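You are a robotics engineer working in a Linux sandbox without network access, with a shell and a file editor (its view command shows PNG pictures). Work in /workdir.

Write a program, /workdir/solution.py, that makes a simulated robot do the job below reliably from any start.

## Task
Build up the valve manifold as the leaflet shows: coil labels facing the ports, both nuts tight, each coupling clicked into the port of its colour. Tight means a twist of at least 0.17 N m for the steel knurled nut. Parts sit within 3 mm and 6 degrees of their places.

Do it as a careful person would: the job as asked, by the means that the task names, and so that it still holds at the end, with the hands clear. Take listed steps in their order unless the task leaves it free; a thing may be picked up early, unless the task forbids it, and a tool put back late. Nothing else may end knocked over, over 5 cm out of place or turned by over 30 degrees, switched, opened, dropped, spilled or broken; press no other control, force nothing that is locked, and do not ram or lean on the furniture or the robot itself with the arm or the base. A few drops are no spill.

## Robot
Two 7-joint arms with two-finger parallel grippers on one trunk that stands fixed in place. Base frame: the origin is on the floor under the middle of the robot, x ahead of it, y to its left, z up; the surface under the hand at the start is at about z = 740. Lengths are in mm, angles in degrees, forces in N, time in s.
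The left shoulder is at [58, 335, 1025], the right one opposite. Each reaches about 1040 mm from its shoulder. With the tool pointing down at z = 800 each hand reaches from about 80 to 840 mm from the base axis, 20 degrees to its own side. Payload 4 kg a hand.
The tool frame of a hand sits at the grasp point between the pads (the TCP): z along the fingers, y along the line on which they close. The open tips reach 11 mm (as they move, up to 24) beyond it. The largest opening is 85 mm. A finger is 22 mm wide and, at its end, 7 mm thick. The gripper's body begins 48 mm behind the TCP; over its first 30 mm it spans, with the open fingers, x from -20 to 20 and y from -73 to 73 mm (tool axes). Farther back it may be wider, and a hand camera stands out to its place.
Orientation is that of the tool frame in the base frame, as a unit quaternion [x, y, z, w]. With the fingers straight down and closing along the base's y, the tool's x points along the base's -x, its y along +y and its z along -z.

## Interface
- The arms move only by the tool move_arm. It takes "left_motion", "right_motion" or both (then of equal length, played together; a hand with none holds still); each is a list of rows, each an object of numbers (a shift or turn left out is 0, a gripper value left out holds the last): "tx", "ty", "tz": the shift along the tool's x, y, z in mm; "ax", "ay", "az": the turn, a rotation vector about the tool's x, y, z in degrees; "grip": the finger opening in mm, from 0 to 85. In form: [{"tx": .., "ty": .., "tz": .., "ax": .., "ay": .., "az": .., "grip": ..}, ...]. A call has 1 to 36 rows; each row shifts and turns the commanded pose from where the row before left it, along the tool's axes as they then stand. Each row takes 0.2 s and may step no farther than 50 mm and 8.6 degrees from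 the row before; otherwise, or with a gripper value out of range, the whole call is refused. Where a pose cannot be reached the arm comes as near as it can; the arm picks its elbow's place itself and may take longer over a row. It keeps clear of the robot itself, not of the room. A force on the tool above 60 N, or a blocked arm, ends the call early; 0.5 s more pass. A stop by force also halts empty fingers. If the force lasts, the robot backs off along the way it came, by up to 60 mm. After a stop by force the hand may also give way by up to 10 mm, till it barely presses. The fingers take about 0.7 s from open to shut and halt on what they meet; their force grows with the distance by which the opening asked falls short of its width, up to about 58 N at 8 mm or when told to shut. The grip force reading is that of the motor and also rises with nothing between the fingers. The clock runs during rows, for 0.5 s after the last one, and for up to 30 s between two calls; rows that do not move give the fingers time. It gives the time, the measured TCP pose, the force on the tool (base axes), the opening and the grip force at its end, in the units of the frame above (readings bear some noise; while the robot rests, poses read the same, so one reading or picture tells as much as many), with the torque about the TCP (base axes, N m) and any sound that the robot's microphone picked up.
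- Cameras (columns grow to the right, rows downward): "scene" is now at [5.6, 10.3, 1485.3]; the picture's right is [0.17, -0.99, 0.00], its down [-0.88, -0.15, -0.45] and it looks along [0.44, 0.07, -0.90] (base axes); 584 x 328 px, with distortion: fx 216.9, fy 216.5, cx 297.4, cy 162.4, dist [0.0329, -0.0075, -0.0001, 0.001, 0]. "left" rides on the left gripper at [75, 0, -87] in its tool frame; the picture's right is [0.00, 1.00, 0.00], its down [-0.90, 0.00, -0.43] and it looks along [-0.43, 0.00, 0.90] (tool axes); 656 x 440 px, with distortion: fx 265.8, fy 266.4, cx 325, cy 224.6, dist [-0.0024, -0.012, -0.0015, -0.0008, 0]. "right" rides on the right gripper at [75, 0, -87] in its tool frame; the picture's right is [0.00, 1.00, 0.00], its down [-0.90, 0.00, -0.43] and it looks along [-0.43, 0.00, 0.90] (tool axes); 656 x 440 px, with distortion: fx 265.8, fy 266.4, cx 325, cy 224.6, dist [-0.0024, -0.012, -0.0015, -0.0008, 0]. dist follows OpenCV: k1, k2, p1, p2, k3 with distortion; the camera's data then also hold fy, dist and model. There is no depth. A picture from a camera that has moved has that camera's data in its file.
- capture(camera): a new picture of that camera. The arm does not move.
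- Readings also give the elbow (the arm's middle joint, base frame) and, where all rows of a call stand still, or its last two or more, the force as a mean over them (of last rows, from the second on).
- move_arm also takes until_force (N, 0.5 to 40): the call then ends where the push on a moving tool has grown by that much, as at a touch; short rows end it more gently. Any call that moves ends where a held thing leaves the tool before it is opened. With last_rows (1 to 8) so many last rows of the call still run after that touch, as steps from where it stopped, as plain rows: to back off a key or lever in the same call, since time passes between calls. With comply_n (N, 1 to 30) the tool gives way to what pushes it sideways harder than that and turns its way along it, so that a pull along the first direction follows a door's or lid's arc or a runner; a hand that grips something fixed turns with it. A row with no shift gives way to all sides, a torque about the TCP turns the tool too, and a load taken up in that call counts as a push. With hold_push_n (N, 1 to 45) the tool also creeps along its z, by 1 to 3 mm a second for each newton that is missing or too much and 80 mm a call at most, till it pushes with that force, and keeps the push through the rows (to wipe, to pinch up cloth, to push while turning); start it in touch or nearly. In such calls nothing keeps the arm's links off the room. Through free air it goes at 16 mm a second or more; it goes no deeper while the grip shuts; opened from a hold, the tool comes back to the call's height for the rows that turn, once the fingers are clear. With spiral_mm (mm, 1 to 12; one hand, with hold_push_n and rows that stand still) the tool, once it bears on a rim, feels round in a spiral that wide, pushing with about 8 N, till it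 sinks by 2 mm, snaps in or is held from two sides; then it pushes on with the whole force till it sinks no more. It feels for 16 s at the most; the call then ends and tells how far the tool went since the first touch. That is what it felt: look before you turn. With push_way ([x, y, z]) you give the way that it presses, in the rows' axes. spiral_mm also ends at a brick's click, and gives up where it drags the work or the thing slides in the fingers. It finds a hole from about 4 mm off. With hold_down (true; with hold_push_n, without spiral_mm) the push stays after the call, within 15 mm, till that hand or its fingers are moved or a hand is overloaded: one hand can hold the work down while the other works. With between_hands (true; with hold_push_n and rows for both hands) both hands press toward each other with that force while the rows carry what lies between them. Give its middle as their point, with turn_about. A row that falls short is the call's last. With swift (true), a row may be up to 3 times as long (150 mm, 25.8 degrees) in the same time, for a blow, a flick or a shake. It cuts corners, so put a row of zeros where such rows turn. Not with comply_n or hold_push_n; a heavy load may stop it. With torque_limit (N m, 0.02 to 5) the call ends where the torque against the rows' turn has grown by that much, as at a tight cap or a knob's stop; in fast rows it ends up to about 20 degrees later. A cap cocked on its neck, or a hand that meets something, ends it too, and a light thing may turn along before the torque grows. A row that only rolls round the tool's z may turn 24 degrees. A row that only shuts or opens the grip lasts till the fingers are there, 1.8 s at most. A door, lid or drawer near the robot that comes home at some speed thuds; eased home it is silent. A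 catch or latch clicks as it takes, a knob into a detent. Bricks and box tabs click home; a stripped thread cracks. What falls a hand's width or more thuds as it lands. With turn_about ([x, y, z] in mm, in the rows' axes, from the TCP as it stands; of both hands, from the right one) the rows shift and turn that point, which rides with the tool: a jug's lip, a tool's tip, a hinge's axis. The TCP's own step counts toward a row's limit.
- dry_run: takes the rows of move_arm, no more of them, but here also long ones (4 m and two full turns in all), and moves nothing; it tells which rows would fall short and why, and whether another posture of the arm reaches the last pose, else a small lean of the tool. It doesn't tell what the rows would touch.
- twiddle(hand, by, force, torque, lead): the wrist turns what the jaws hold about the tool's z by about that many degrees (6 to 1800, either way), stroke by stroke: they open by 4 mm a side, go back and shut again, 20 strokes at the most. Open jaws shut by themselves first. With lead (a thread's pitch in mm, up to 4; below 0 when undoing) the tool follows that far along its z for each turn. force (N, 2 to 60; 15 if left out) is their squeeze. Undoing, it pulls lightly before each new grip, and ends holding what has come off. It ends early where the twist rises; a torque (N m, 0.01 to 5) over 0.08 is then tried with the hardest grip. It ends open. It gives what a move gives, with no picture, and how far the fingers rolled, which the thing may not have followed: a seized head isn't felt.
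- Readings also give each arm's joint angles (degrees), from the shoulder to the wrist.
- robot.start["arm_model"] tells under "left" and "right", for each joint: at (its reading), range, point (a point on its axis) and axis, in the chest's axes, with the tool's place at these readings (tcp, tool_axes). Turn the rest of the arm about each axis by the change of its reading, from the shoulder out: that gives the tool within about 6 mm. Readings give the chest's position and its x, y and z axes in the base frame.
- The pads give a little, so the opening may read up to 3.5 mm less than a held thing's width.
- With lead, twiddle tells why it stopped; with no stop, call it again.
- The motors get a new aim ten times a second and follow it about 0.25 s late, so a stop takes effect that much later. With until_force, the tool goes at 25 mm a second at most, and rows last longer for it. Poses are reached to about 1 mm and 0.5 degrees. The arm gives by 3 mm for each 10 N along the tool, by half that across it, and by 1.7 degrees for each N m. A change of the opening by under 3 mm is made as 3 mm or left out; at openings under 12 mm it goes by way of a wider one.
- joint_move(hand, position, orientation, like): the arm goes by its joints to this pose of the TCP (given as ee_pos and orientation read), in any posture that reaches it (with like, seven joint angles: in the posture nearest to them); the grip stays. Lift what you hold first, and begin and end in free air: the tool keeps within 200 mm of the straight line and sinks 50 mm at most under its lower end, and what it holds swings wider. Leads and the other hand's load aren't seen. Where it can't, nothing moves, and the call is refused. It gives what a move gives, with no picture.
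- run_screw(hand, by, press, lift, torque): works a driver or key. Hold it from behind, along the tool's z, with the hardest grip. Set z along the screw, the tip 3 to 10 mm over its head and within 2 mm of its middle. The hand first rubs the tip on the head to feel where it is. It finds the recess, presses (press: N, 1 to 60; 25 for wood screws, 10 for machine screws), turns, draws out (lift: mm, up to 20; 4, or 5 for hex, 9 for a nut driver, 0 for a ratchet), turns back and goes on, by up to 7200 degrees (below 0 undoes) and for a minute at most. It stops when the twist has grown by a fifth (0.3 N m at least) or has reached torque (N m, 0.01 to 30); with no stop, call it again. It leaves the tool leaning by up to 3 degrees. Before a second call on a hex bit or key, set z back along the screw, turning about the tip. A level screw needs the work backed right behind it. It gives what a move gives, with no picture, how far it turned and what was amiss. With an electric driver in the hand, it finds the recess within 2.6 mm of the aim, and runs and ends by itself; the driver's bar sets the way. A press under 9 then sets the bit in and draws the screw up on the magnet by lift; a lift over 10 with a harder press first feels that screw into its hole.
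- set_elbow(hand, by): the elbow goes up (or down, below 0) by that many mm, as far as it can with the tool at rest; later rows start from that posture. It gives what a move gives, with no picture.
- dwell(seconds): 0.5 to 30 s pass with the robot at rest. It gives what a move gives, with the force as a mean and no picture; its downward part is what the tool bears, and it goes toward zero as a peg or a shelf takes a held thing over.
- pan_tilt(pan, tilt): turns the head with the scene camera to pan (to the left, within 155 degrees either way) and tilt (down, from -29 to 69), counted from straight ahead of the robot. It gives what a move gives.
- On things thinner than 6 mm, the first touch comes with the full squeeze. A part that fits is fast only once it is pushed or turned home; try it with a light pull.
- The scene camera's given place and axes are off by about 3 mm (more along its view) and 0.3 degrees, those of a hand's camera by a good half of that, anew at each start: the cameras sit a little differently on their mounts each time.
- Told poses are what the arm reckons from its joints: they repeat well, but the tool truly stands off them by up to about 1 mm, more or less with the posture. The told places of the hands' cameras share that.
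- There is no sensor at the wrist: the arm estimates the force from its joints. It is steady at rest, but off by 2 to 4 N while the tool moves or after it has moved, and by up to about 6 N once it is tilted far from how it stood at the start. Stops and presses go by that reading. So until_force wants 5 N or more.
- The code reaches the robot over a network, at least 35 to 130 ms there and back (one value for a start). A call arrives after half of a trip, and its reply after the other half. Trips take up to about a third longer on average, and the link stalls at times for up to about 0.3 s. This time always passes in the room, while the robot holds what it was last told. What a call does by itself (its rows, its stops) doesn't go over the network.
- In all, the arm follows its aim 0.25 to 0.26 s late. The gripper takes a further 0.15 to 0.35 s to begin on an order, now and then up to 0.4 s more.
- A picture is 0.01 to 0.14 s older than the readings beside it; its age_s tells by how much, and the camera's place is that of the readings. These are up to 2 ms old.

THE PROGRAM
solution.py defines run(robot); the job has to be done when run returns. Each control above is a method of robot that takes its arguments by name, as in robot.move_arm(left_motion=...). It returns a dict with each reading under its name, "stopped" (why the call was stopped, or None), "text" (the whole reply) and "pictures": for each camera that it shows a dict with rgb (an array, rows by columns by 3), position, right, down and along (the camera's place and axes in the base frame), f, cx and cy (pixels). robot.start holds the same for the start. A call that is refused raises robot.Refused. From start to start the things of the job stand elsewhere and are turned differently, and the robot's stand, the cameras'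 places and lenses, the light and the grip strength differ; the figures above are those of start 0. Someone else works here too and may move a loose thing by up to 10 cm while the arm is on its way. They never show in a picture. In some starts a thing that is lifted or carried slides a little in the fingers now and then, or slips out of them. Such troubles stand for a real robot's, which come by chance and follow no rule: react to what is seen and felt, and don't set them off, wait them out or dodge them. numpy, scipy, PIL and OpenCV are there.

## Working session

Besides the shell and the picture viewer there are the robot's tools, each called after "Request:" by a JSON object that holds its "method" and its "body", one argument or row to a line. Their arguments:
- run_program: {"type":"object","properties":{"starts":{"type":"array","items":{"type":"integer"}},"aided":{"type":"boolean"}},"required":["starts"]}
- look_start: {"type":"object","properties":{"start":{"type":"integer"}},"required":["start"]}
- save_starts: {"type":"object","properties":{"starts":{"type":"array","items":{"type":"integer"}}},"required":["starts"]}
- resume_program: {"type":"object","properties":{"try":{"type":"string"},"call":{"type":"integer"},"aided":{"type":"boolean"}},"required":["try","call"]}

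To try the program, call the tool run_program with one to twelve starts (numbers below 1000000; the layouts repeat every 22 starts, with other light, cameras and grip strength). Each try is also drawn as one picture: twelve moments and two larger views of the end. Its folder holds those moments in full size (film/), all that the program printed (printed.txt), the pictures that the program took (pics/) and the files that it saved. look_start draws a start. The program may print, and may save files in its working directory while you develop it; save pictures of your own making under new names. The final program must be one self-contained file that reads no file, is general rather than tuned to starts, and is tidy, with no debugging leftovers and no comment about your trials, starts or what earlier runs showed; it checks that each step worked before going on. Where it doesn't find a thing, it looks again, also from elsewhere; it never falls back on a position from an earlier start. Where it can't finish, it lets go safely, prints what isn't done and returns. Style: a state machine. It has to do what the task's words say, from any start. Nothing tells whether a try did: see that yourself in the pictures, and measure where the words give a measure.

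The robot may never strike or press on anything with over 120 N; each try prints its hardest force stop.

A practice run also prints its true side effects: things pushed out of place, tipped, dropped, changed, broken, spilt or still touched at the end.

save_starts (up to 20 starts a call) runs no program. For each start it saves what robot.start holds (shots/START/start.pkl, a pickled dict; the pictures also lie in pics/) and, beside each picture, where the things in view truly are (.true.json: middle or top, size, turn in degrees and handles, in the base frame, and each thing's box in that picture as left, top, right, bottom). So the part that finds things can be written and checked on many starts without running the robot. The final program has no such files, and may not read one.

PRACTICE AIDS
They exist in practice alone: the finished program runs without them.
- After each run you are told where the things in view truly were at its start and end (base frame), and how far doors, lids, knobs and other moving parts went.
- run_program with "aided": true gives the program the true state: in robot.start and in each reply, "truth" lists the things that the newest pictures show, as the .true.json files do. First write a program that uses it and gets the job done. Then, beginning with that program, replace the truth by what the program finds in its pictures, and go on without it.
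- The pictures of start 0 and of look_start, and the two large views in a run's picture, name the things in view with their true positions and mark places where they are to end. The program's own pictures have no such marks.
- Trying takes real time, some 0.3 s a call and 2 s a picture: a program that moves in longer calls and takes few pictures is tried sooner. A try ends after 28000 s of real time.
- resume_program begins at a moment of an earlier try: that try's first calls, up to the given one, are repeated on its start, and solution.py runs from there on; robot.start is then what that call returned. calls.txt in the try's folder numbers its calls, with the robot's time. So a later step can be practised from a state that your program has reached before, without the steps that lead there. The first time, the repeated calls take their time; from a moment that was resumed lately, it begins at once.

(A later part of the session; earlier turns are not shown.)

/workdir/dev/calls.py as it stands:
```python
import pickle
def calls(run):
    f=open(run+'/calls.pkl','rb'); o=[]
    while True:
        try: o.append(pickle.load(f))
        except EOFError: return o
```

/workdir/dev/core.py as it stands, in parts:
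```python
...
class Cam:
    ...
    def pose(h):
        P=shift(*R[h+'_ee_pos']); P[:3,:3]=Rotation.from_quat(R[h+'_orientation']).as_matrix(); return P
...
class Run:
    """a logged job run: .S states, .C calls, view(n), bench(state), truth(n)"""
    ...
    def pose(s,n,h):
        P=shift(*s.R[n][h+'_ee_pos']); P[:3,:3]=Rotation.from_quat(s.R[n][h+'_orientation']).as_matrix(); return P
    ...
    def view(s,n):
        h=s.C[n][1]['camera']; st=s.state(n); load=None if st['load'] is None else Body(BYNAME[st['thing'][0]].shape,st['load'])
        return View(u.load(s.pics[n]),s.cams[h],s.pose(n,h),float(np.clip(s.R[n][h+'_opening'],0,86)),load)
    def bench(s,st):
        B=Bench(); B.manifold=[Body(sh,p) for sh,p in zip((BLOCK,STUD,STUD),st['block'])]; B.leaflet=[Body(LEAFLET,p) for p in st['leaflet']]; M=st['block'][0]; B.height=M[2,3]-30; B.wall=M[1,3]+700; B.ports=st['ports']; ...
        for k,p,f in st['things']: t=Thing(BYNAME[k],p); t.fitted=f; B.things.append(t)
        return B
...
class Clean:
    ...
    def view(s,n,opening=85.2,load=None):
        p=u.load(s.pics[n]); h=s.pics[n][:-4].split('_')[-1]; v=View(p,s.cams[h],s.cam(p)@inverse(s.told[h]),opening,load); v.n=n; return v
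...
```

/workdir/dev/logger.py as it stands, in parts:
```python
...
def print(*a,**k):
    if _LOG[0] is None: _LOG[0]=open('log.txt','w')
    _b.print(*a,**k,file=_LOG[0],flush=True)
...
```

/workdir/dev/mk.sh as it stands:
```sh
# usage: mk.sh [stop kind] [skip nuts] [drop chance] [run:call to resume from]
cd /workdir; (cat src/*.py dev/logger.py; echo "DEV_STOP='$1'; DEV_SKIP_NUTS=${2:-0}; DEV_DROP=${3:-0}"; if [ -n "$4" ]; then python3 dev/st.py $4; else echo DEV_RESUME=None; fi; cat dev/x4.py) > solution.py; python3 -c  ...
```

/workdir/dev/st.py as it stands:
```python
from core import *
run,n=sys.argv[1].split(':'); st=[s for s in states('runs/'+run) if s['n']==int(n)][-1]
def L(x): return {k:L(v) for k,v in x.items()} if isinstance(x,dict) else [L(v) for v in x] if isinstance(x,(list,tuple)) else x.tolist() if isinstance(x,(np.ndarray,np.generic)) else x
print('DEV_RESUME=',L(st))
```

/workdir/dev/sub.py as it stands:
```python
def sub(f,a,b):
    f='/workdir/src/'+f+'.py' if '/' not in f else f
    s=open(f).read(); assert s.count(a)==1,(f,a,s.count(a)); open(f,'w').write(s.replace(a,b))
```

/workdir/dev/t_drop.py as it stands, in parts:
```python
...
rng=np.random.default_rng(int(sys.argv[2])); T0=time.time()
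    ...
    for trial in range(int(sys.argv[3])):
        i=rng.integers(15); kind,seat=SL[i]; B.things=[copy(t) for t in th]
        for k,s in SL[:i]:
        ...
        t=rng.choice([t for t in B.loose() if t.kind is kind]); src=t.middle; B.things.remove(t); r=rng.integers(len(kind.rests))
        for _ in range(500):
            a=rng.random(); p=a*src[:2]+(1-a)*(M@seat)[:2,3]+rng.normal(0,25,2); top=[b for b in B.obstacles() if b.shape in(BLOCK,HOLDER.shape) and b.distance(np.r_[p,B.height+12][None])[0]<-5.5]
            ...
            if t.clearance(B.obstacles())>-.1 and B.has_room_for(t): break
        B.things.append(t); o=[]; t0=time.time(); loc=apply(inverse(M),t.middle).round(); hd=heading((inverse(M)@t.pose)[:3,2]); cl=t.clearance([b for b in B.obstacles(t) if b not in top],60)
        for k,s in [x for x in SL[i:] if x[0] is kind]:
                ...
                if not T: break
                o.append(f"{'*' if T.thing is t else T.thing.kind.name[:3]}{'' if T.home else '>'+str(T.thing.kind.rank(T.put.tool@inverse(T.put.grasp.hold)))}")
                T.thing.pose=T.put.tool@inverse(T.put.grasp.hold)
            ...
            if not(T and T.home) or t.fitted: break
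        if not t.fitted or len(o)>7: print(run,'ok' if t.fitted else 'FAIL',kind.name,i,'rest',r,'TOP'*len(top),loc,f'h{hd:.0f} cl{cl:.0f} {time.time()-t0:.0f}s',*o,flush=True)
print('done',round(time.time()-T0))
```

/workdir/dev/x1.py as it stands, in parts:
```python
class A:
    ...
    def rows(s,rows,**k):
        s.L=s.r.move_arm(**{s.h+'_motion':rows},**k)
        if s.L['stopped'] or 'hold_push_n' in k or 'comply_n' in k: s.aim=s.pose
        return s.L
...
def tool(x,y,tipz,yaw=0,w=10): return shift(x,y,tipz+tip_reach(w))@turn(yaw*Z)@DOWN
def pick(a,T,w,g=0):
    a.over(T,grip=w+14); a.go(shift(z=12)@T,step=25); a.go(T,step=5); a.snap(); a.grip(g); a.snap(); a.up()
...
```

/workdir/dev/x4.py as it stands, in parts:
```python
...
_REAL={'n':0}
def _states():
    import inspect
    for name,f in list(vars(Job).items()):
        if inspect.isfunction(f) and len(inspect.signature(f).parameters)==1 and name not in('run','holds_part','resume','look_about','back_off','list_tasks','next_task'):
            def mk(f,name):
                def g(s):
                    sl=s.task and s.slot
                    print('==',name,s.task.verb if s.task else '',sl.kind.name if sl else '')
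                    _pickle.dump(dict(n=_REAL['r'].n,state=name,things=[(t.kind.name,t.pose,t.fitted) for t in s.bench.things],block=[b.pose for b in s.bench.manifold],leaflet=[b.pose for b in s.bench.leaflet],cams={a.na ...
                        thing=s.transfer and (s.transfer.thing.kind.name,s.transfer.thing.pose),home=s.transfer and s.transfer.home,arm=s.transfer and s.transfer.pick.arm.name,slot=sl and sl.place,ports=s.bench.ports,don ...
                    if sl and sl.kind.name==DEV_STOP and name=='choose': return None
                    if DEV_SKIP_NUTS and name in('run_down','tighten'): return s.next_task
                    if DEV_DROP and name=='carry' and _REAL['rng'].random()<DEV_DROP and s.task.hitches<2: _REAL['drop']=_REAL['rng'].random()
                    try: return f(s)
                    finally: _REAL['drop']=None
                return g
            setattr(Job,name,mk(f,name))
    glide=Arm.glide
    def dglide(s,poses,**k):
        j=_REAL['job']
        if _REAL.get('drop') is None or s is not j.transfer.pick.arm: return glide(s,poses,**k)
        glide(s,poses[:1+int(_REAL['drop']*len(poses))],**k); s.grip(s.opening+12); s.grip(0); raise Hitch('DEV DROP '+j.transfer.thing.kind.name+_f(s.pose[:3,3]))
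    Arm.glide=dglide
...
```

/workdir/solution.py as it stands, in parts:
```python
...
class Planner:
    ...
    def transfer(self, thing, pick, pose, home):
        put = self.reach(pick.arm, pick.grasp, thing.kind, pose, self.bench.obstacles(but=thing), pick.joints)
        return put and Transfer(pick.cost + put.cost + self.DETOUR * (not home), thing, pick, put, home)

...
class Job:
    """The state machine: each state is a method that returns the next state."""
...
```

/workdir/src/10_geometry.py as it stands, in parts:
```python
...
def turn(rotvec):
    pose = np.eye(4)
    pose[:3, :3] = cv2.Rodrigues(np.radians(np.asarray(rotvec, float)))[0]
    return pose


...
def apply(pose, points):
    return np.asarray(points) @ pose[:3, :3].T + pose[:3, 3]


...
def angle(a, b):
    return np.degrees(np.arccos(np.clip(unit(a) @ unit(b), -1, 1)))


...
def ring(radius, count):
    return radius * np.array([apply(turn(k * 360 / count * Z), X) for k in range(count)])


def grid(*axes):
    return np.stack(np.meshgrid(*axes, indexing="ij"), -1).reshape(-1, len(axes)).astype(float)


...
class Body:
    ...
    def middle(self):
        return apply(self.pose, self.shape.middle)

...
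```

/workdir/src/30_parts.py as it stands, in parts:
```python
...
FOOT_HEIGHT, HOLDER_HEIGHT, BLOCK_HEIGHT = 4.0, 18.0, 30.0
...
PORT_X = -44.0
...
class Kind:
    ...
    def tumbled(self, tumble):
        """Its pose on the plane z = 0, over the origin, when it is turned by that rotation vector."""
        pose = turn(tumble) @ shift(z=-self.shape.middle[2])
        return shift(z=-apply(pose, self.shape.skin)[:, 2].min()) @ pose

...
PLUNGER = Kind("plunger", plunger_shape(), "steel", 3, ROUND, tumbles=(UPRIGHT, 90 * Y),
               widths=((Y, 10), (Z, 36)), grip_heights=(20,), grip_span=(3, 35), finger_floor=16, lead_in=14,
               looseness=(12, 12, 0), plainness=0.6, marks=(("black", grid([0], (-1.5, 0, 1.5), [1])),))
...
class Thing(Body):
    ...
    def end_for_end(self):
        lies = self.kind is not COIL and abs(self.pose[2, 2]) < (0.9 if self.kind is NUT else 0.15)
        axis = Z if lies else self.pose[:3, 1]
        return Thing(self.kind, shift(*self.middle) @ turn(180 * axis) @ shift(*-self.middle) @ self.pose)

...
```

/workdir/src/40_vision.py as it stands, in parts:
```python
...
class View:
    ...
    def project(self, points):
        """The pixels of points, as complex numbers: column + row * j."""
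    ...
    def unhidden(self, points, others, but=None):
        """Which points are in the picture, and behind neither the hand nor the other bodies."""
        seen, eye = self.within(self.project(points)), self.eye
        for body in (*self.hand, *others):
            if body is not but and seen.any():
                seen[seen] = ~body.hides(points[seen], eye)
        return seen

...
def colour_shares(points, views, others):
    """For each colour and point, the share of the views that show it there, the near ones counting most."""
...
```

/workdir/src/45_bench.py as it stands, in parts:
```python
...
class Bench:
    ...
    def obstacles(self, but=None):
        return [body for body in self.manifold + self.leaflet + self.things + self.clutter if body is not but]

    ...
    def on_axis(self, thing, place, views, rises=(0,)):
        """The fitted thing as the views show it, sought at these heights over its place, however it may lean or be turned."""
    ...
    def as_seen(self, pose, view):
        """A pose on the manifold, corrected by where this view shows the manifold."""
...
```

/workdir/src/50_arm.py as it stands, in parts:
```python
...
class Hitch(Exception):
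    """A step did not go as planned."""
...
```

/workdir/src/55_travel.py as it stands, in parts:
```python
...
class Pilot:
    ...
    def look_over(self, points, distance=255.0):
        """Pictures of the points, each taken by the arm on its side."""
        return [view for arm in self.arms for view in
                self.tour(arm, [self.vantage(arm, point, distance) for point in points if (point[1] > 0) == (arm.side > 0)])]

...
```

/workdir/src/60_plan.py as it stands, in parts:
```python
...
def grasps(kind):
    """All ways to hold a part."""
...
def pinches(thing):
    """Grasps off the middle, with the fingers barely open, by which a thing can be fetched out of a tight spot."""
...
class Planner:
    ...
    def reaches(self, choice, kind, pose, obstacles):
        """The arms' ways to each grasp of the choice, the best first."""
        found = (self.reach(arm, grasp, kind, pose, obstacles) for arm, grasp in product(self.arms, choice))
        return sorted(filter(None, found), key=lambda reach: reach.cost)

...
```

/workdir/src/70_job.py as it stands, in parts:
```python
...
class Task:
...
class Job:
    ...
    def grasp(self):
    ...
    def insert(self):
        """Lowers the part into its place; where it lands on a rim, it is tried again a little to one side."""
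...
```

View /workdir/view/top.png

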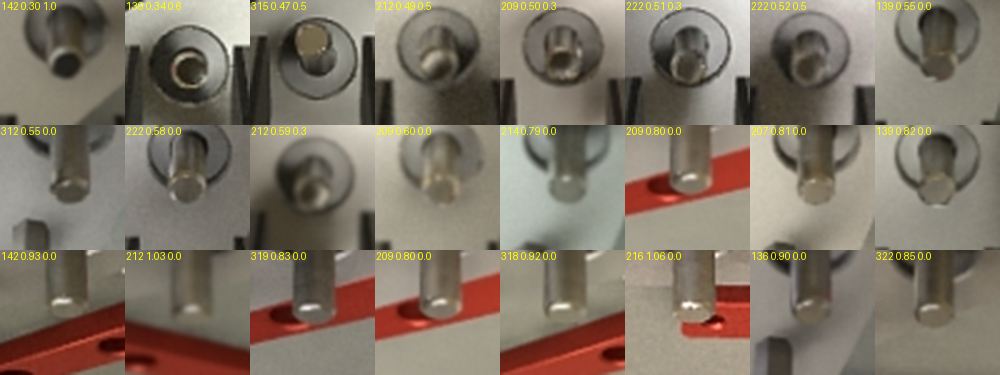

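```bash
cd /workdir && cat > dev/t_top2.py <<'E'
from core import *
from PIL import Image,ImageDraw
R=Run('023_start142'); rows=[]
for a,b in zip(R.S,R.S[1:]):
    if a['state']!='verify' or a['thing'][0]!='plunger': continue
    pts=apply(a['slot'],ring(2,6)+36*Z); T=[]
    for n in [n for n in R.caps if n>a['n']][:60]:
        v=R.view(n)
        if not v.unhidden(pts,()).all() or norm(v.eye-pts[0])>260 or len(T)>=8: continue
        p=v.project(pts.mean(0)); im=Image.fromarray(v.rgb).crop((int(p.real)-25,int(p.imag)-25,int(p.real)+25,int(p.imag)+25)).resize((125,125),Image.LANCZOS); ImageDraw.Draw(im).text((1,0),f'{n} a{angle(v.eye-pts[0],Z):.0f}',fill=(255,255,0)); T.append(np.array(im))
    rows.append(np.hstack(T+[T[0]*0]*(8-len(T))))
Image.fromarray(np.vstack(rows)).save('view/top2.png')
E
python3 dev/t_top2.py; grep -E "^ ?(== (verify|identify|put_down)|plan|orient|Hitch)" runs/023_start142/log.txt | cut -c1-150 | head -32
```

```text
 plan 13s plunger[739.6,-150.7,758.4]/0:0.57 home=True  right w10 lean 0/0 cost 0.4,5.4 to [616.4,-156.7,796.5]
Hitch: DEV DROP plunger[678.2,-153.6,848.4]
 plan 12s plunger[761.8,-50.9,758.4]/0:0.59 home=True  right w10 lean 15/15 cost 0.4,6.0 to [619.3,-161.8,798.5]
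Hitch: DEV DROP plunger[727.7,-74.4,846.2]
 plan 11s plunger[754.3,49.6,758.4]/0:0.51 home=True  right w10 lean 15/15 cost 0.7,5.7 to [613.4,-161.8,798.5]
== verify fit plunger
 plan 12s plunger[683.3,-128.1,745.1]/90:0.59 home=True  left w10 lean 45/45 cost 5.6,10.3 to [595.5,-210.6,797.2]
== identify fit plunger
 orient 4 plunger[683.2,-128.6,746.0]/90:0.25 ev 0.03 
 orient 4 plunger[683.0,-129.2,746.5]/90:0.31 ev 0.08 
 orient 4 plunger[683.0,-128.7,746.9]/90:0.31 ev 0.19 
 plan 12s plunger[683.0,-128.7,746.9]/90:0.31 home=True  left w10 lean 45/45 cost 5.3,10.3 to [595.5,-210.6,797.2]
Hitch: the left hand was stopped: stopped in row 6 (left hand): the held thing left the tool; the commanded pose is now the measured one
 plan 11s plunger[684.8,-89.8,758.4]/0:0.60 home=True  right w10 lean 0/0 cost 0.2,5.3 to [616.3,-210.7,796.5]
== verify fit plunger
 plan 1s plunger[765.0,-32.5,745.1]/90:0.69 home=True  right w10 lean 45/45 cost 9.2,12.1 to [598.2,-254.2,797.2]
== identify fit plunger
 orient 4 plunger[763.5,-33.7,744.3]/90:0.54 ev 0.11 FLIP
 orient 4 plunger[763.7,-33.7,744.2]/90:0.54 ev 0.88 
 plan 1s plunger[763.7,-33.7,744.2]/90:0.54 home=False  right w10 lean 15/15 cost 1.4,0.6 to [431.0,75.0,767.5]
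== put_down fit plunger
 plan 2s plunger[436.4,73.4,745.1]/90:0.49 home=True  left w10 lean 45/45 cost 5.1,12.1 to [598.2,-254.2,797.2]
== verify fit plunger
 plan 15s core tube[479.6,-153.0,765.4]/0:0.78 home=True  right w15 lean 0/0 cost 0.1,1.6 to [616.4,-156.7,812.5]
== verify fit core tube
 plan 13s core tube[469.0,-23.1,765.4]/0:0.68 home=True  right w15 lean 0/0 cost 0.1,1.6 to [616.3,-210.7,812.5]
== verify fit core tube
 plan 2s core tube[462.8,-248.9,765.4]/0:0.68 home=True  right w15 lean 0/0 cost 0.2,1.6 to [616.2,-264.7,812.5]
== verify fit core tube
 plan 11s coil[507.4,-363.5,758.4]/0:0.90 home=True  right w32 lean 15/15 cost 0.4,2.3 to [624.2,-156.7,817.6]
Hitch: DEV DROP coil[624.3,-156.3,896.7]
 plan 11s coil[410.2,-185.0,758.4]/0:0.87 home=True  right w32 lean 0/0 cost 0.3,2.6 to [616.3,-210.7,815.5]
```

View /workdir/view/top2.png

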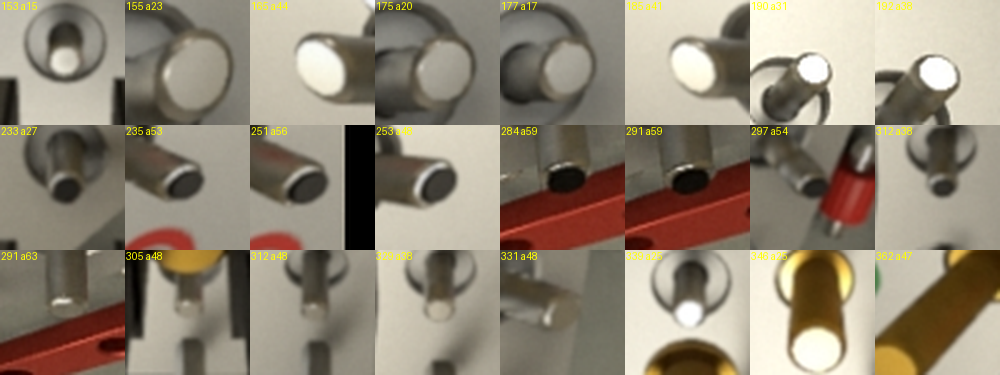

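```bash
cd /workdir
cat > /tmp/e2.py <<'E'
import sys; sys.path.insert(0,'dev')
from sub import sub
sub('70_job','''        self.tasks += [Task("fit", slot, self.choose) for slot in stack]
''','''        for slot in stack:
            self.tasks.append(Task("fit", slot, self.choose))
            if slot.kind is PLUNGER:
                self.tasks.append(Task("check", slot, self.check_plunger))
''')
sub('70_job','''        slot.thing, thing.fitted, thing.pose = None, False, part.pose
        for task in self.tasks:
            task.done &= task.slot is not slot
        if part.match''','''        self.reopen(slot, part.pose)
        if part.match''')
sub('70_job','''    def check_coil(self):
        """A coil may turn as the bar settles on it."""
        views = self.pilot.look_over(apply(self.slot.seat, grid((-30, 30), [PORT_X], [20])), 200)
        sits, part = self.sits(self.slot, views)
''','''    def reopen(self, slot, pose):
        """Counts the slot's part as a loose one at that pose, and the work on the slot as undone."""
        slot.thing.fitted, slot.thing.pose, slot.thing = False, pose, None
        for task in self.tasks:
            task.done &= task.slot is not slot

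    def look_from_ports(self):
        return self.pilot.look_over(apply(self.slot.seat, grid((-30, 30), [PORT_X], [20])), 200)

    def check_plunger(self):
        """A plunger on its head goes in just as well, but it shows its black seal."""
        slot, views = self.slot, self.look_from_ports()
        place = self.bench.as_seen(slot.place, views[0]) if views else slot.place
        top = apply(self.bench.on_axis(slot.thing, place, views).end_for_end().pose, ring(1.5, 6))
        if colour_shares(top, views, ())["black"].mean() < 0.6 or self.task.hitches > 3:
            return self.next_task
        self.task.hitches += 1
        slot.thing.sure, slot.thing.evidence = True, 1.0
        self.reopen(slot, slot.thing.end_for_end().pose)
        raise Hitch("the plunger stands on its head")

    def check_coil(self):
        """A coil may turn as the bar settles on it."""
        sits, part = self.sits(self.slot, self.look_from_ports())
''')
sub('60_plan','''if thing.lowest > self.bench.height + BLOCK_HEIGHT - 3]''','''if thing.middle[2] > self.bench.height + BLOCK_HEIGHT + 1]''')
sub('60_plan','''What has fallen on the block goes first.''','''What is loose on the block goes first.''')
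E
python3 /tmp/e2.py
sed -i "s/'look_about','back_off'/'look_about','look_from_ports','back_off'/" dev/x4.py
python3 - <<'E'
s=open('dev/t_drop.py').read()
a=s.index("        for _ in range(500):"); b=s.index("        B.things.append(t); o=[]")
s=s[:a]+"        top=[]; t.pose=M@seat@turn(-90*Z); t.pose=t.end_for_end().pose\n"+s[b:]
s=s.replace("i=rng.integers(15);","i=trial;").replace("if not t.fitted or len(o)>7: print","print")
s=s.replace('o.append(f"{','o.append(f"[{T.pick.arm.name[0]} lean{angle(T.pick.tool[:3,2],-Z):.0f} play{T.pick.grasp.play:.0f} w{T.pick.grasp.width:.0f}]{')
open('dev/t_head.py','w').write(s)
E
(timeout 560 python3 dev/t_head.py '[0,5,21]' 1 3 > /tmp/l1.txt 2>&1 &  timeout 560 python3 dev/t_head.py '[3,10,20]' 2 3 > /tmp/l2.txt 2>&1; wait); cat /tmp/l1.txt /tmp/l2.txt
```

```text
0 FAIL plunger 0 rest 1  [ 0. 54.  4.] h-90 cl-14 12s
0 FAIL plunger 1 rest 1  [0. 0. 4.] h-90 cl-14 14s
0 FAIL plunger 2 rest 0  [  0. -54.   4.] h-90 cl-14 12s
5 FAIL plunger 0 rest 1  [ 0. 54.  4.] h-90 cl-14 10s
5 FAIL plunger 1 rest 0  [0. 0. 4.] h-90 cl-14 11s
5 FAIL plunger 2 rest 0  [ -0. -54.   4.] h-90 cl-14 11s
21 FAIL plunger 0 rest 0  [-0. 54.  4.] h-90 cl-14 30s [l lean30 play8 w16]blu>0 [r lean0 play8 w23]nut>0
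21 FAIL plunger 1 rest 1  [0. 0. 4.] h-90 cl-14 21s [r lean0 play8 w23]nut>0
21 FAIL plunger 2 rest 0  [  0. -54.   4.] h-90 cl-14 18s [r lean0 play8 w23]nut>0
done 140
3 FAIL plunger 0 rest 0  [ 0. 54.  4.] h-90 cl-14 26s [r lean15 play8 w26]cla>0
3 FAIL plunger 1 rest 0  [0. 0. 4.] h-90 cl-14 15s
3 FAIL plunger 2 rest 0  [  0. -54.   4.] h-90 cl-14 12s
10 FAIL plunger 0 rest 0  [ 0. 54.  4.] h-90 cl-14 35s [r lean15 play4 w8]gre>0
10 FAIL plunger 1 rest 0  [0. 0. 4.] h-90 cl-14 26s [r lean0 play8 w45]red>0
10 FAIL plunger 2 rest 1  [  0. -54.   4.] h-90 cl-14 29s [r lean0 play8 w45]red>0
20 FAIL plunger 0 rest 1  [ 0. 54.  4.] h-90 cl-14 19s [r lean0 play8 w26]cla>0
20 FAIL plunger 1 rest 0  [ 0. -0.  4.] h-90 cl-14 21s [r lean0 play8 w26]cla>0
20 FAIL plunger 2 rest 1  [  0. -54.   4.] h-90 cl-14 32s [r lean0 play8 w26]cla>0 [l lean45 play8 w15]cor>0
done 215
```

```bash
cd /workdir && cat > /tmp/e3.py <<'E'
import sys; sys.path.insert(0,'dev')
from sub import sub
sub('60_plan','''        setting = thing.kind, thing.pose, obstacles or self.bench.obstacles(but=thing)
        return self.reaches(grasps(thing.kind), *setting) or self.reaches(pinches(thing), *setting)
''','''        choice, setting = grasps(thing.kind), (thing.kind, thing.pose, obstacles or self.bench.obstacles(but=thing))
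        if thing.kind is PLUNGER and thing.pose[2, 2] < -0.9:           # on its head it is gripped as if it stood upright
            choice = [replace(grasp, hold=PLUNGER.tumbled(180 * Y) @ grasp.hold) for grasp in choice]
        return self.reaches(choice, *setting) or self.reaches(pinches(thing), *setting)
''')
E
python3 /tmp/e3.py
(timeout 560 python3 dev/t_head.py '[0,5,21]' 1 3 > /tmp/l1.txt 2>&1 &  timeout 560 python3 dev/t_head.py '[3,10,20]' 2 3 > /tmp/l2.txt 2>&1; wait); cat /tmp/l1.txt /tmp/l2.txt
```

```text
0 ok plunger 0 rest 1  [ 0. 54.  4.] h-90 cl-14 10s [l lean45 play8 w10]*>1 [r lean0 play8 w10]plu [r lean0 play8 w10]plu [r lean45 play8 w10]*
0 ok plunger 1 rest 1  [0. 0. 4.] h-90 cl-14 9s [l lean45 play8 w10]*>1 [r lean0 play8 w10]plu [r lean45 play8 w10]*
0 ok plunger 2 rest 0  [  0. -54.   4.] h-90 cl-14 4s [l lean45 play8 w10]*>1 [r lean45 play8 w10]*
5 ok plunger 0 rest 1  [ 0. 54.  4.] h-90 cl-14 8s [l lean45 play8 w10]*>1 [r lean0 play8 w10]plu [l lean15 play8 w10]plu [l lean45 play8 w10]*
5 ok plunger 1 rest 0  [0. 0. 4.] h-90 cl-14 6s [l lean45 play8 w10]*>1 [l lean15 play8 w10]plu [l lean45 play8 w10]*
5 ok plunger 2 rest 0  [ -0. -54.   4.] h-90 cl-14 4s [l lean45 play8 w10]*>1 [l lean45 play8 w10]*
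21 ok plunger 0 rest 0  [-0. 54.  4.] h-90 cl-14 12s [l lean45 play8 w10]*>1 [r lean0 play8 w10]plu [r lean0 play8 w10]plu [l lean45 play8 w10]*
21 ok plunger 1 rest 1  [0. 0. 4.] h-90 cl-14 7s [r lean45 play8 w10]*>1 [l lean30 play8 w10]plu [r lean45 play8 w10]*
21 ok plunger 2 rest 0  [  0. -54.   4.] h-90 cl-14 7s [r lean45 play8 w10]*>1 [r lean45 play8 w10]*
done 68
3 ok plunger 0 rest 0  [ 0. 54.  4.] h-90 cl-14 19s [l lean45 play8 w10]*>1 [r lean0 play8 w10]plu [l lean15 play8 w10]plu [l lean45 play8 w10]*
3 ok plunger 1 rest 0  [0. 0. 4.] h-90 cl-14 11s [r lean45 play8 w10]*>1 [l lean15 play8 w10]plu [l lean45 play8 w10]*
3 ok plunger 2 rest 0  [  0. -54.   4.] h-90 cl-14 7s [r lean45 play8 w10]*>1 [l lean45 play8 w10]*
10 ok plunger 0 rest 0  [ 0. 54.  4.] h-90 cl-14 44s [l lean45 play8 w10]*>1 [r lean15 play8 w10]plu [l lean15 play8 w10]plu [r lean45 play8 w10]*
10 ok plunger 1 rest 0  [0. 0. 4.] h-90 cl-14 27s [r lean45 play8 w10]*>1 [r lean15 play8 w10]plu [l lean45 play8 w10]*
10 FAIL plunger 2 rest 1  [  0. -54.   4.] h-90 cl-14 6s [r lean0 play8 w45]red>0
20 ok plunger 0 rest 1  [ 0. 54.  4.] h-90 cl-14 13s [l lean45 play8 w10]*>1 [r lean0 play8 w10]plu [r lean15 play8 w10]plu [l lean45 play8 w10]*
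20 ok plunger 1 rest 0  [ 0. -0.  4.] h-90 cl-14 10s [l lean45 play8 w10]*>1 [r lean0 play8 w10]plu [l lean45 play8 w10]*
20 ok plunger 2 rest 1  [  0. -54.   4.] h-90 cl-14 5s [l lean45 play8 w10]*>1 [l lean45 play8 w10]*
done 142
```

```bash
cd /workdir && bash dev/mk.sh 'core tube' 0 && cat >> solution.py <<'E'
_id=Job.identify
def _wrong(s):
    r=_id(s); t=s.transfer.thing
    if t.kind is PLUNGER and not _REAL.get('flipped'):
        _REAL['flipped']=1; t.pose=t.end_for_end().pose; t.evidence=1; _b.print('DEV flipped')
    return r
Job.identify=_wrong
_cs=colour_shares
def colour_shares(p,v,o):
    r=_cs(p,v,o)
    if len(p)==6 and o==(): _b.print('top black',[round(float(_cs(p,[w],o)['black'].mean()),2) for w in v],[float(w.unhidden(p,()).mean()) for w in v],end='; ')
    return r
E
python3 -c "import solution"
```

```text
(no output)
```

Request:
{"method": "run_program", "body": {
  "starts": [539,524,561,546,527,537,540,531],
  "aided": true
}}

```text
start 539: the program ran to its end; ended at 451 s after 226 calls; force stops 0; side effects: none; picture: runs/046_start539/film.png
truly, at the start (base frame, mm): valve plunger middle [471.0, -107.0, 758.0], turned -92.0 degrees; brass core tube middle [698.0, 214.0, 765.0], turned -119.0 degrees; black solenoid coil middle [435.0, -183.0, 758.0], turned 84.0 degrees; valve plunger middle [529.0, -110.0, 745.0], turned 80.0 degrees; brass core tube middle [695.0, 102.0, 765.0], turned -172.0 degrees; black solenoid coil middle [755.0, -468.0, 758.0], turned 16.0 degrees; valve plunger middle [709.0, -68.0, 758.0], turned -103.0 degrees; brass core tube middle [752.0, -89.0, 765.0], turned 4.0 degrees; black solenoid coil middle [440.0, -265.0, 758.0], turned 89.0 degrees; red clamp bar middle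 [683.0, -206.0, 746.0], turned -93.0 degrees; blue outlet coupling middle [486.0, -45.0, 748.0], turned -164.0 degrees; red outlet coupling middle [466.0, 115.0, 748.0], turned 96.0 degrees; green outlet coupling middle [653.0, 166.0, 748.0], turned 75.0 degrees; steel knurled nut middle [768.0, -35.0, 748.0], turned 25.0 degrees; steel knurled nut middle [614.0, -394.0, 748.0], turned -47.0 degrees; valve parts holder middle [555.0, 95.0, 749.0], turned -90.0 degrees
truly, at the end (base frame, mm): valve plunger middle [617.0, -107.0, 774.0], turned -136.0 degrees; brass core tube middle [698.0, 214.0, 765.0], turned -119.0 degrees; black solenoid coil middle [435.0, -183.0, 758.0], turned 84.0 degrees; valve plunger middle [617.0, -214.0, 774.0], turned -41.0 degrees; brass core tube middle [695.0, 102.0, 765.0], turned -172.0 degrees; black solenoid coil middle [755.0, -468.0, 758.0], turned 16.0 degrees; valve plunger middle [617.0, -160.0, 774.0], turned -103.0 degrees; brass core tube middle [752.0, -89.0, 765.0], turned 4.0 degrees; black solenoid coil middle [440.0, -265.0, 758.0], turned 89.0 degrees; red clamp bar middle [683.0, -206.0, 746.0], turned -93.0 degrees; blue outlet coupling middle [474.0, 38.0, 748.0], turned 96.0 degrees; red outlet coupling middle [466.0, 115.0, 748.0], turned 96.0 degrees; green outlet coupling middle [653.0, 166.0, 748.0], turned 75.0 degrees; steel knurled nut middle [768.0, -35.0, 748.0], turned 25.0 degrees; steel knurled nut middle [614.0, -394.0, 748.0], turned -47.0 degrees; valve parts holder middle [555.0, 95.0, 749.0], turned -90.0 degrees
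top black [0.0, 0.0] [1.0, 1.0]; top black [0.0, 0.0] [1.0, 1.0]; DEV flipped
top black [0.0, 0.0] [1.0, 1.0]; tasks left 23 hitches 2

start 524: the program ran to its end; ended at 426 s after 208 calls; force stops 0; side effects: none; picture: runs/046_start524/film.png
truly, at the start (base frame, mm): valve plunger middle [411.0, -86.0, 758.0], turned 17.0 degrees; brass core tube middle [389.0, 33.0, 765.0], turned 129.0 degrees; black solenoid coil middle [500.0, -49.0, 758.0], turned 157.0 degrees; valve plunger middle [707.0, -176.0, 758.0], turned -59.0 degrees; brass core tube middle [547.0, -110.0, 765.0], turned -5.0 degrees; black solenoid coil middle [546.0, -371.0, 758.0], turned 86.0 degrees; valve plunger middle [702.0, 68.0, 745.0], turned 101.0 degrees; brass core tube middle [635.0, -343.0, 765.0], turned -133.0 degrees; black solenoid coil middle [791.0, -430.0, 758.0], turned 25.0 degrees; red clamp bar middle [749.0, -108.0, 746.0], turned 89.0 degrees; blue outlet coupling middle [610.0, 242.0, 748.0], turned -126.0 degrees; red outlet coupling middle [573.0, -166.0, 748.0], turned 33.0 degrees; green outlet coupling middle [732.0, 98.0, 748.0], turned 104.0 degrees; steel knurled nut middle [735.0, -365.0, 748.0], turned -78.0 degrees; steel knurled nut middle [807.0, -345.0, 748.0], turned 43.0 degrees; valve parts holder middle [624.0, 107.0, 749.0], turned -71.0 degrees
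truly, at the end (base frame, mm): valve plunger middle [667.0, -106.0, 774.0], turned -43.0 degrees; brass core tube middle [389.0, 33.0, 765.0], turned 129.0 degrees; black solenoid coil middle [500.0, -49.0, 758.0], turned 157.0 degrees; valve plunger middle [667.0, -160.0, 774.0], turned -74.0 degrees; brass core tube middle [547.0, -110.0, 765.0], turned -5.0 degrees; black solenoid coil middle [546.0, -371.0, 758.0], turned 86.0 degrees; valve plunger middle [667.0, -214.0, 774.0], turned 37.0 degrees; brass core tube middle [635.0, -343.0, 765.0], turned -133.0 degrees; black solenoid coil middle [791.0, -430.0, 758.0], turned 25.0 degrees; red clamp bar middle [749.0, -108.0, 746.0], turned 89.0 degrees; blue outlet coupling middle [610.0, 242.0, 748.0], turned -126.0 degrees; red outlet coupling middle [573.0, -166.0, 748.0], turned 33.0 degrees; green outlet coupling middle [732.0, 98.0, 748.0], turned 104.0 degrees; steel knurled nut middle [735.0, -365.0, 748.0], turned -78.0 degrees; steel knurled nut middle [807.0, -345.0, 748.0], turned 43.0 degrees; manifold leaflet middle [986.0, -230.0, 873.0], turned -87.0 degrees
top black [0.0, 0.0] [1.0, 1.0]; top black [0.0, 0.0] [1.0, 1.0]; DEV flipped
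top black [0.96, 0.95] [1.0, 1.0]; top black [0.0, 0.0] [1.0, 1.0]; tasks left 23 hitches 2

start 561: the program ran to its end; ended at 442 s after 229 calls; force stops 0; side effects: none; picture: runs/046_start561/film.png
truly, at the start (base frame, mm): valve plunger middle [471.0, -107.0, 758.0], turned -92.0 degrees; brass core tube middle [698.0, 214.0, 765.0], turned -119.0 degrees; black solenoid coil middle [435.0, -183.0, 758.0], turned 84.0 degrees; valve plunger middle [529.0, -110.0, 745.0], turned 80.0 degrees; brass core tube middle [695.0, 102.0, 765.0], turned -172.0 degrees; black solenoid coil middle [755.0, -468.0, 758.0], turned 16.0 degrees; brass core tube middle [752.0, -89.0, 765.0], turned 4.0 degrees; black solenoid coil middle [440.0, -265.0, 758.0], turned 89.0 degrees; red clamp bar middle [683.0, -206.0, 746.0], turned -93.0 degrees; blue outlet coupling middle [486.0, -45.0, 748.0], turned -164.0 degrees; red outlet coupling middle [466.0, 115.0, 748.0], turned 96.0 degrees; green outlet coupling middle [653.0, 166.0, 748.0], turned 75.0 degrees; steel knurled nut middle [768.0, -35.0, 748.0], turned 25.0 degrees; steel knurled nut middle [614.0, -394.0, 748.0], turned -47.0 degrees; valve parts holder middle [555.0, 95.0, 749.0], turned -90.0 degrees
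truly, at the end (base frame, mm): valve plunger middle [617.0, -107.0, 774.0], turned -107.0 degrees; brass core tube middle [698.0, 214.0, 765.0], turned -119.0 degrees; black solenoid coil middle [435.0, -183.0, 758.0], turned 84.0 degrees; valve plunger middle [617.0, -214.0, 774.0], turned -150.0 degrees; brass core tube middle [695.0, 102.0, 765.0], turned -172.0 degrees; black solenoid coil middle [755.0, -468.0, 758.0], turned 16.0 degrees; valve plunger middle [617.0, -161.0, 774.0], turned -103.0 degrees; brass core tube middle [752.0, -89.0, 765.0], turned 4.0 degrees; black solenoid coil middle [440.0, -265.0, 758.0], turned 89.0 degrees; red clamp bar middle [683.0, -206.0, 746.0], turned -93.0 degrees; blue outlet coupling middle [486.0, -45.0, 748.0], turned -164.0 degrees; red outlet coupling middle [466.0, 115.0, 748.0], turned 96.0 degrees; green outlet coupling middle [653.0, 166.0, 748.0], turned 75.0 degrees; steel knurled nut middle [768.0, -35.0, 748.0], turned 25.0 degrees; steel knurled nut middle [614.0, -394.0, 748.0], turned -47.0 degrees; valve parts holder middle [555.0, 95.0, 749.0], turned -90.0 degrees
top black [0.0, 0.0] [1.0, 1.0]; top black [0.0, 0.0] [1.0, 1.0]; DEV flipped
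top black [0.96, 0.96] [1.0, 1.0]; top black [0.0, 0.0] [1.0, 1.0]; tasks left 23 hitches 2

start 546: the program ran to its end; ended at 610 s after 322 calls; force stops 0; side effects: none; picture: runs/046_start546/film.png
truly, at the start (base frame, mm): valve plunger middle [411.0, -86.0, 758.0], turned 17.0 degrees; brass core tube middle [389.0, 33.0, 765.0], turned 129.0 degrees; black solenoid coil middle [500.0, -49.0, 758.0], turned 157.0 degrees; valve plunger middle [707.0, -176.0, 758.0], turned -59.0 degrees; brass core tube middle [547.0, -110.0, 765.0], turned -5.0 degrees; black solenoid coil middle [546.0, -371.0, 758.0], turned 86.0 degrees; valve plunger middle [702.0, 68.0, 745.0], turned 101.0 degrees; brass core tube middle [635.0, -343.0, 765.0], turned -133.0 degrees; black solenoid coil middle [791.0, -430.0, 758.0], turned 25.0 degrees; red clamp bar middle [749.0, -108.0, 746.0], turned 89.0 degrees; blue outlet coupling middle [610.0, 242.0, 748.0], turned -126.0 degrees; red outlet coupling middle [573.0, -166.0, 748.0], turned 33.0 degrees; green outlet coupling middle [732.0, 98.0, 748.0], turned 104.0 degrees; steel knurled nut middle [735.0, -365.0, 748.0], turned -78.0 degrees; steel knurled nut middle [807.0, -345.0, 748.0], turned 43.0 degrees; valve parts holder middle [624.0, 107.0, 749.0], turned -71.0 degrees
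truly, at the end (base frame, mm): valve plunger middle [667.0, -106.0, 774.0], turned 2.0 degrees; brass core tube middle [389.0, 33.0, 765.0], turned 129.0 degrees; black solenoid coil middle [500.0, -49.0, 758.0], turned 157.0 degrees; valve plunger middle [667.0, -160.0, 774.0], turned -73.0 degrees; brass core tube middle [547.0, -110.0, 765.0], turned -5.0 degrees; black solenoid coil middle [546.0, -371.0, 758.0], turned 86.0 degrees; valve plunger middle [667.0, -214.0, 774.0], turned 167.0 degrees; brass core tube middle [635.0, -343.0, 765.0], turned -133.0 degrees; black solenoid coil middle [791.0, -430.0, 758.0], turned 25.0 degrees; red clamp bar middle [749.0, -108.0, 746.0], turned 89.0 degrees; blue outlet coupling middle [610.0, 242.0, 748.0], turned -126.0 degrees; red outlet coupling middle [573.0, -166.0, 748.0], turned 33.0 degrees; green outlet coupling middle [732.0, 98.0, 748.0], turned 104.0 degrees; steel knurled nut middle [735.0, -365.0, 748.0], turned -78.0 degrees; steel knurled nut middle [807.0, -345.0, 748.0], turned 43.0 degrees; valve parts holder middle [624.0, 107.0, 749.0], turned -71.0 degrees
top black [0.0, 0.0] [1.0, 1.0]; top black [0.0, 0.0] [1.0, 1.0]; DEV flipped
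top black [0.95, 0.96] [1.0, 1.0]; top black [0.0, 0.0] [1.0, 1.0]; tasks left 23 hitches 6

start 527: the program ran to its end; ended at 461 s after 265 calls; force stops 0; side effects: none; picture: runs/046_start527/film.png
truly, at the start (base frame, mm): valve plunger middle [623.0, -278.0, 758.0], turned -87.0 degrees; brass core tube middle [731.0, 120.0, 765.0], turned 153.0 degrees; black solenoid coil middle [531.0, -50.0, 758.0], turned 161.0 degrees; valve plunger middle [551.0, 11.0, 758.0], turned 120.0 degrees; brass core tube middle [454.0, 58.0, 765.0], turned 143.0 degrees; black solenoid coil middle [549.0, -262.0, 758.0], turned 100.0 degrees; valve plunger middle [661.0, 166.0, 758.0], turned 55.0 degrees; brass core tube middle [536.0, -133.0, 765.0], turned -5.0 degrees; red clamp bar middle [826.0, -240.0, 746.0], turned -99.0 degrees; blue outlet coupling middle [735.0, -53.0, 748.0], turned 113.0 degrees; red outlet coupling middle [602.0, -112.0, 748.0], turned -119.0 degrees; green outlet coupling middle [791.0, -11.0, 748.0], turned -41.0 degrees; steel knurled nut middle [614.0, -512.0, 748.0], turned 6.0 degrees; steel knurled nut middle [763.0, -226.0, 748.0], turned 120.0 degrees; valve parts holder middle [655.0, 45.0, 749.0], turned -90.0 degrees
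truly, at the end (base frame, mm): valve plunger middle [717.0, -210.0, 774.0], turned -86.0 degrees; brass core tube middle [731.0, 120.0, 765.0], turned 153.0 degrees; black solenoid coil middle [531.0, -50.0, 758.0], turned 161.0 degrees; valve plunger middle [717.0, -156.0, 774.0], turned 135.0 degrees; brass core tube middle [454.0, 58.0, 765.0], turned 143.0 degrees; black solenoid coil middle [549.0, -262.0, 758.0], turned 100.0 degrees; valve plunger middle [717.0, -264.0, 774.0], turned -108.0 degrees; brass core tube middle [536.0, -133.0, 765.0], turned -5.0 degrees; black solenoid coil middle [744.0, -545.0, 758.0], turned -171.0 degrees; red clamp bar middle [826.0, -240.0, 746.0], turned -99.0 degrees; blue outlet coupling middle [735.0, -53.0, 748.0], turned 113.0 degrees; red outlet coupling middle [602.0, -112.0, 748.0], turned -119.0 degrees; green outlet coupling middle [791.0, -11.0, 748.0], turned -41.0 degrees; steel knurled nut middle [614.0, -512.0, 748.0], turned 6.0 degrees; steel knurled nut middle [763.0, -226.0, 748.0], turned 120.0 degrees; valve parts holder middle [655.0, 45.0, 749.0], turned -90.0 degrees
top black [0.0, 0.0] [1.0, 1.0]; top black [0.0, 0.0] [1.0, 1.0]; DEV flipped
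top black [0.95, 0.96] [1.0, 1.0]; top black [0.0, 0.0] [1.0, 1.0]; tasks left 23 hitches 3

start 537: the program ran to its end; ended at 213 s after 117 calls; force stops 0; side effects: none; picture: runs/046_start537/film.png
truly, at the start (base frame, mm): valve plunger middle [469.0, -30.0, 758.0], turned 131.0 degrees; brass core tube middle [455.0, -75.0, 765.0], turned 155.0 degrees; black solenoid coil middle [400.0, -423.0, 758.0], turned 5.0 degrees; valve plunger middle [723.0, -74.0, 758.0], turned 31.0 degrees; brass core tube middle [534.0, -189.0, 765.0], turned 103.0 degrees; black solenoid coil middle [490.0, -251.0, 758.0], turned 158.0 degrees; valve plunger middle [383.0, 59.0, 758.0], turned 178.0 degrees; brass core tube middle [580.0, 161.0, 765.0], turned -20.0 degrees; black solenoid coil middle [700.0, -299.0, 758.0], turned -133.0 degrees; red clamp bar middle [844.0, 47.0, 746.0], turned -39.0 degrees; blue outlet coupling middle [672.0, -123.0, 748.0], turned 89.0 degrees; red outlet coupling middle [394.0, -2.0, 748.0], turned -115.0 degrees; green outlet coupling middle [706.0, 8.0, 748.0], turned 106.0 degrees; steel knurled nut middle [780.0, -179.0, 748.0], turned -46.0 degrees; steel knurled nut middle [497.0, -449.0, 748.0], turned -42.0 degrees; valve parts holder middle [555.0, 45.0, 749.0], turned -90.0 degrees
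truly, at the end (base frame, mm): valve plunger middle [617.0, -211.0, 774.0], turned 102.0 degrees; brass core tube middle [455.0, -75.0, 765.0], turned 155.0 degrees; black solenoid coil middle [400.0, -423.0, 758.0], turned 5.0 degrees; valve plunger middle [617.0, -264.0, 774.0], turned -44.0 degrees; brass core tube middle [534.0, -189.0, 765.0], turned 103.0 degrees; black solenoid coil middle [490.0, -251.0, 758.0], turned 158.0 degrees; valve plunger middle [617.0, -157.0, 774.0], turned 89.0 degrees; brass core tube middle [580.0, 161.0, 765.0], turned -20.0 degrees; black solenoid coil middle [700.0, -299.0, 758.0], turned -133.0 degrees; red clamp bar middle [844.0, 47.0, 746.0], turned -39.0 degrees; blue outlet coupling middle [672.0, -123.0, 748.0], turned 89.0 degrees; red outlet coupling middle [394.0, -2.0, 748.0], turned -115.0 degrees; green outlet coupling middle [706.0, 8.0, 748.0], turned 106.0 degrees; steel knurled nut middle [780.0, -179.0, 748.0], turned -46.0 degrees; steel knurled nut middle [497.0, -449.0, 748.0], turned -42.0 degrees; manifold leaflet middle [934.0, -281.0, 873.0], turned -86.0 degrees
top black [0.0, 0.0] [1.0, 1.0]; top black [0.0, 0.0] [1.0, 1.0]; top black [0.0, 0.0] [1.0, 1.0]; tasks left 23 hitches 0

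start 540: the program ran to its end; ended at 213 s after 117 calls; force stops 0; side effects: none; picture: runs/046_start540/film.png
truly, at the start (base frame, mm): valve plunger middle [688.0, 46.0, 758.0], turned -21.0 degrees; brass core tube middle [768.0, -142.0, 765.0], turned 89.0 degrees; black solenoid coil middle [592.0, -499.0, 758.0], turned 20.0 degrees; valve plunger middle [559.0, -131.0, 758.0], turned 116.0 degrees; brass core tube middle [507.0, -30.0, 765.0], turned 56.0 degrees; black solenoid coil middle [397.0, -481.0, 758.0], turned -58.0 degrees; valve plunger middle [685.0, 11.0, 758.0], turned -84.0 degrees; brass core tube middle [822.0, 125.0, 765.0], turned 160.0 degrees; black solenoid coil middle [526.0, -249.0, 758.0], turned -32.0 degrees; red clamp bar middle [431.0, -132.0, 746.0], turned 147.0 degrees; blue outlet coupling middle [781.0, -28.0, 748.0], turned -103.0 degrees; red outlet coupling middle [752.0, 122.0, 748.0], turned 136.0 degrees; green outlet coupling middle [831.0, 42.0, 748.0], turned 77.0 degrees; steel knurled nut middle [695.0, -379.0, 748.0], turned -11.0 degrees; steel knurled nut middle [741.0, -189.0, 748.0], turned 106.0 degrees; valve parts holder middle [605.0, 45.0, 749.0], turned -90.0 degrees
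truly, at the end (base frame, mm): valve plunger middle [667.0, -264.0, 774.0], turned -81.0 degrees; brass core tube middle [768.0, -142.0, 765.0], turned 89.0 degrees; black solenoid coil middle [592.0, -499.0, 758.0], turned 20.0 degrees; valve plunger middle [667.0, -156.0, 774.0], turned 56.0 degrees; brass core tube middle [507.0, -30.0, 765.0], turned 56.0 degrees; black solenoid coil middle [397.0, -481.0, 758.0], turned -58.0 degrees; valve plunger middle [667.0, -210.0, 774.0], turned -83.0 degrees; brass core tube middle [822.0, 125.0, 765.0], turned 160.0 degrees; black solenoid coil middle [526.0, -249.0, 758.0], turned -32.0 degrees; red clamp bar middle [431.0, -132.0, 746.0], turned 147.0 degrees; blue outlet coupling middle [781.0, -28.0, 748.0], turned -103.0 degrees; red outlet coupling middle [752.0, 122.0, 748.0], turned 136.0 degrees; green outlet coupling middle [831.0, 42.0, 748.0], turned 77.0 degrees; steel knurled nut middle [695.0, -379.0, 748.0], turned -11.0 degrees; steel knurled nut middle [741.0, -189.0, 748.0], turned 106.0 degrees; manifold leaflet middle [983.0, -231.0, 873.0], turned -85.0 degrees
top black [0.0, 0.0] [1.0, 1.0]; top black [0.0, 0.0] [1.0, 1.0]; top black [0.0, 0.0] [1.0, 1.0]; tasks left 23 hitches 0

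start 531: the program ran to its end; ended at 251 s after 133 calls; force stops 0; side effects: none; picture: runs/046_start531/film.png
truly, at the start (base frame, mm): valve plunger middle [390.0, 43.0, 758.0], turned 82.0 degrees; brass core tube middle [774.0, -102.0, 765.0], turned 8.0 degrees; black solenoid coil middle [453.0, -142.0, 758.0], turned -19.0 degrees; valve plunger middle [605.0, 247.0, 763.0], turned 125.0 degrees; brass core tube middle [485.0, 27.0, 765.0], turned 54.0 degrees; black solenoid coil middle [707.0, -404.0, 758.0], turned -169.0 degrees; valve plunger middle [541.0, 66.0, 758.0], turned 47.0 degrees; brass core tube middle [528.0, -50.0, 765.0], turned 111.0 degrees; black solenoid coil middle [495.0, -431.0, 758.0], turned -158.0 degrees; red clamp bar middle [695.0, -30.0, 746.0], turned 101.0 degrees; blue outlet coupling middle [459.0, 166.0, 748.0], turned 27.0 degrees; red outlet coupling middle [616.0, 107.0, 748.0], turned 86.0 degrees; green outlet coupling middle [484.0, 284.0, 748.0], turned 119.0 degrees; steel knurled nut middle [555.0, -410.0, 748.0], turned 170.0 degrees; steel knurled nut middle [686.0, -237.0, 748.0], turned 40.0 degrees; valve parts holder middle [612.0, 195.0, 749.0], turned -108.0 degrees
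truly, at the end (base frame, mm): valve plunger middle [617.0, -111.0, 774.0], turned 51.0 degrees; brass core tube middle [774.0, -102.0, 765.0], turned 8.0 degrees; black solenoid coil middle [453.0, -142.0, 758.0], turned -19.0 degrees; valve plunger middle [617.0, -164.0, 774.0], turned 111.0 degrees; brass core tube middle [485.0, 27.0, 765.0], turned 54.0 degrees; black solenoid coil middle [707.0, -404.0, 758.0], turned -169.0 degrees; valve plunger middle [617.0, -57.0, 774.0], turned 33.0 degrees; brass core tube middle [528.0, -50.0, 765.0], turned 111.0 degrees; black solenoid coil middle [495.0, -431.0, 758.0], turned -158.0 degrees; red clamp bar middle [695.0, -30.0, 746.0], turned 101.0 degrees; blue outlet coupling middle [459.0, 166.0, 748.0], turned 27.0 degrees; red outlet coupling middle [616.0, 107.0, 748.0], turned 86.0 degrees; green outlet coupling middle [484.0, 284.0, 748.0], turned 119.0 degrees; steel knurled nut middle [555.0, -410.0, 748.0], turned 170.0 degrees; steel knurled nut middle [686.0, -237.0, 748.0], turned 40.0 degrees; manifold leaflet middle [907.0, -124.0, 873.0], turned -89.0 degrees
top black [0.0, 0.0] [1.0, 1.0]; top black [0.0, 0.0] [1.0, 1.0]; top black [0.0, 0.0] [1.0, 1.0]; tasks left 23 hitches 0
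```

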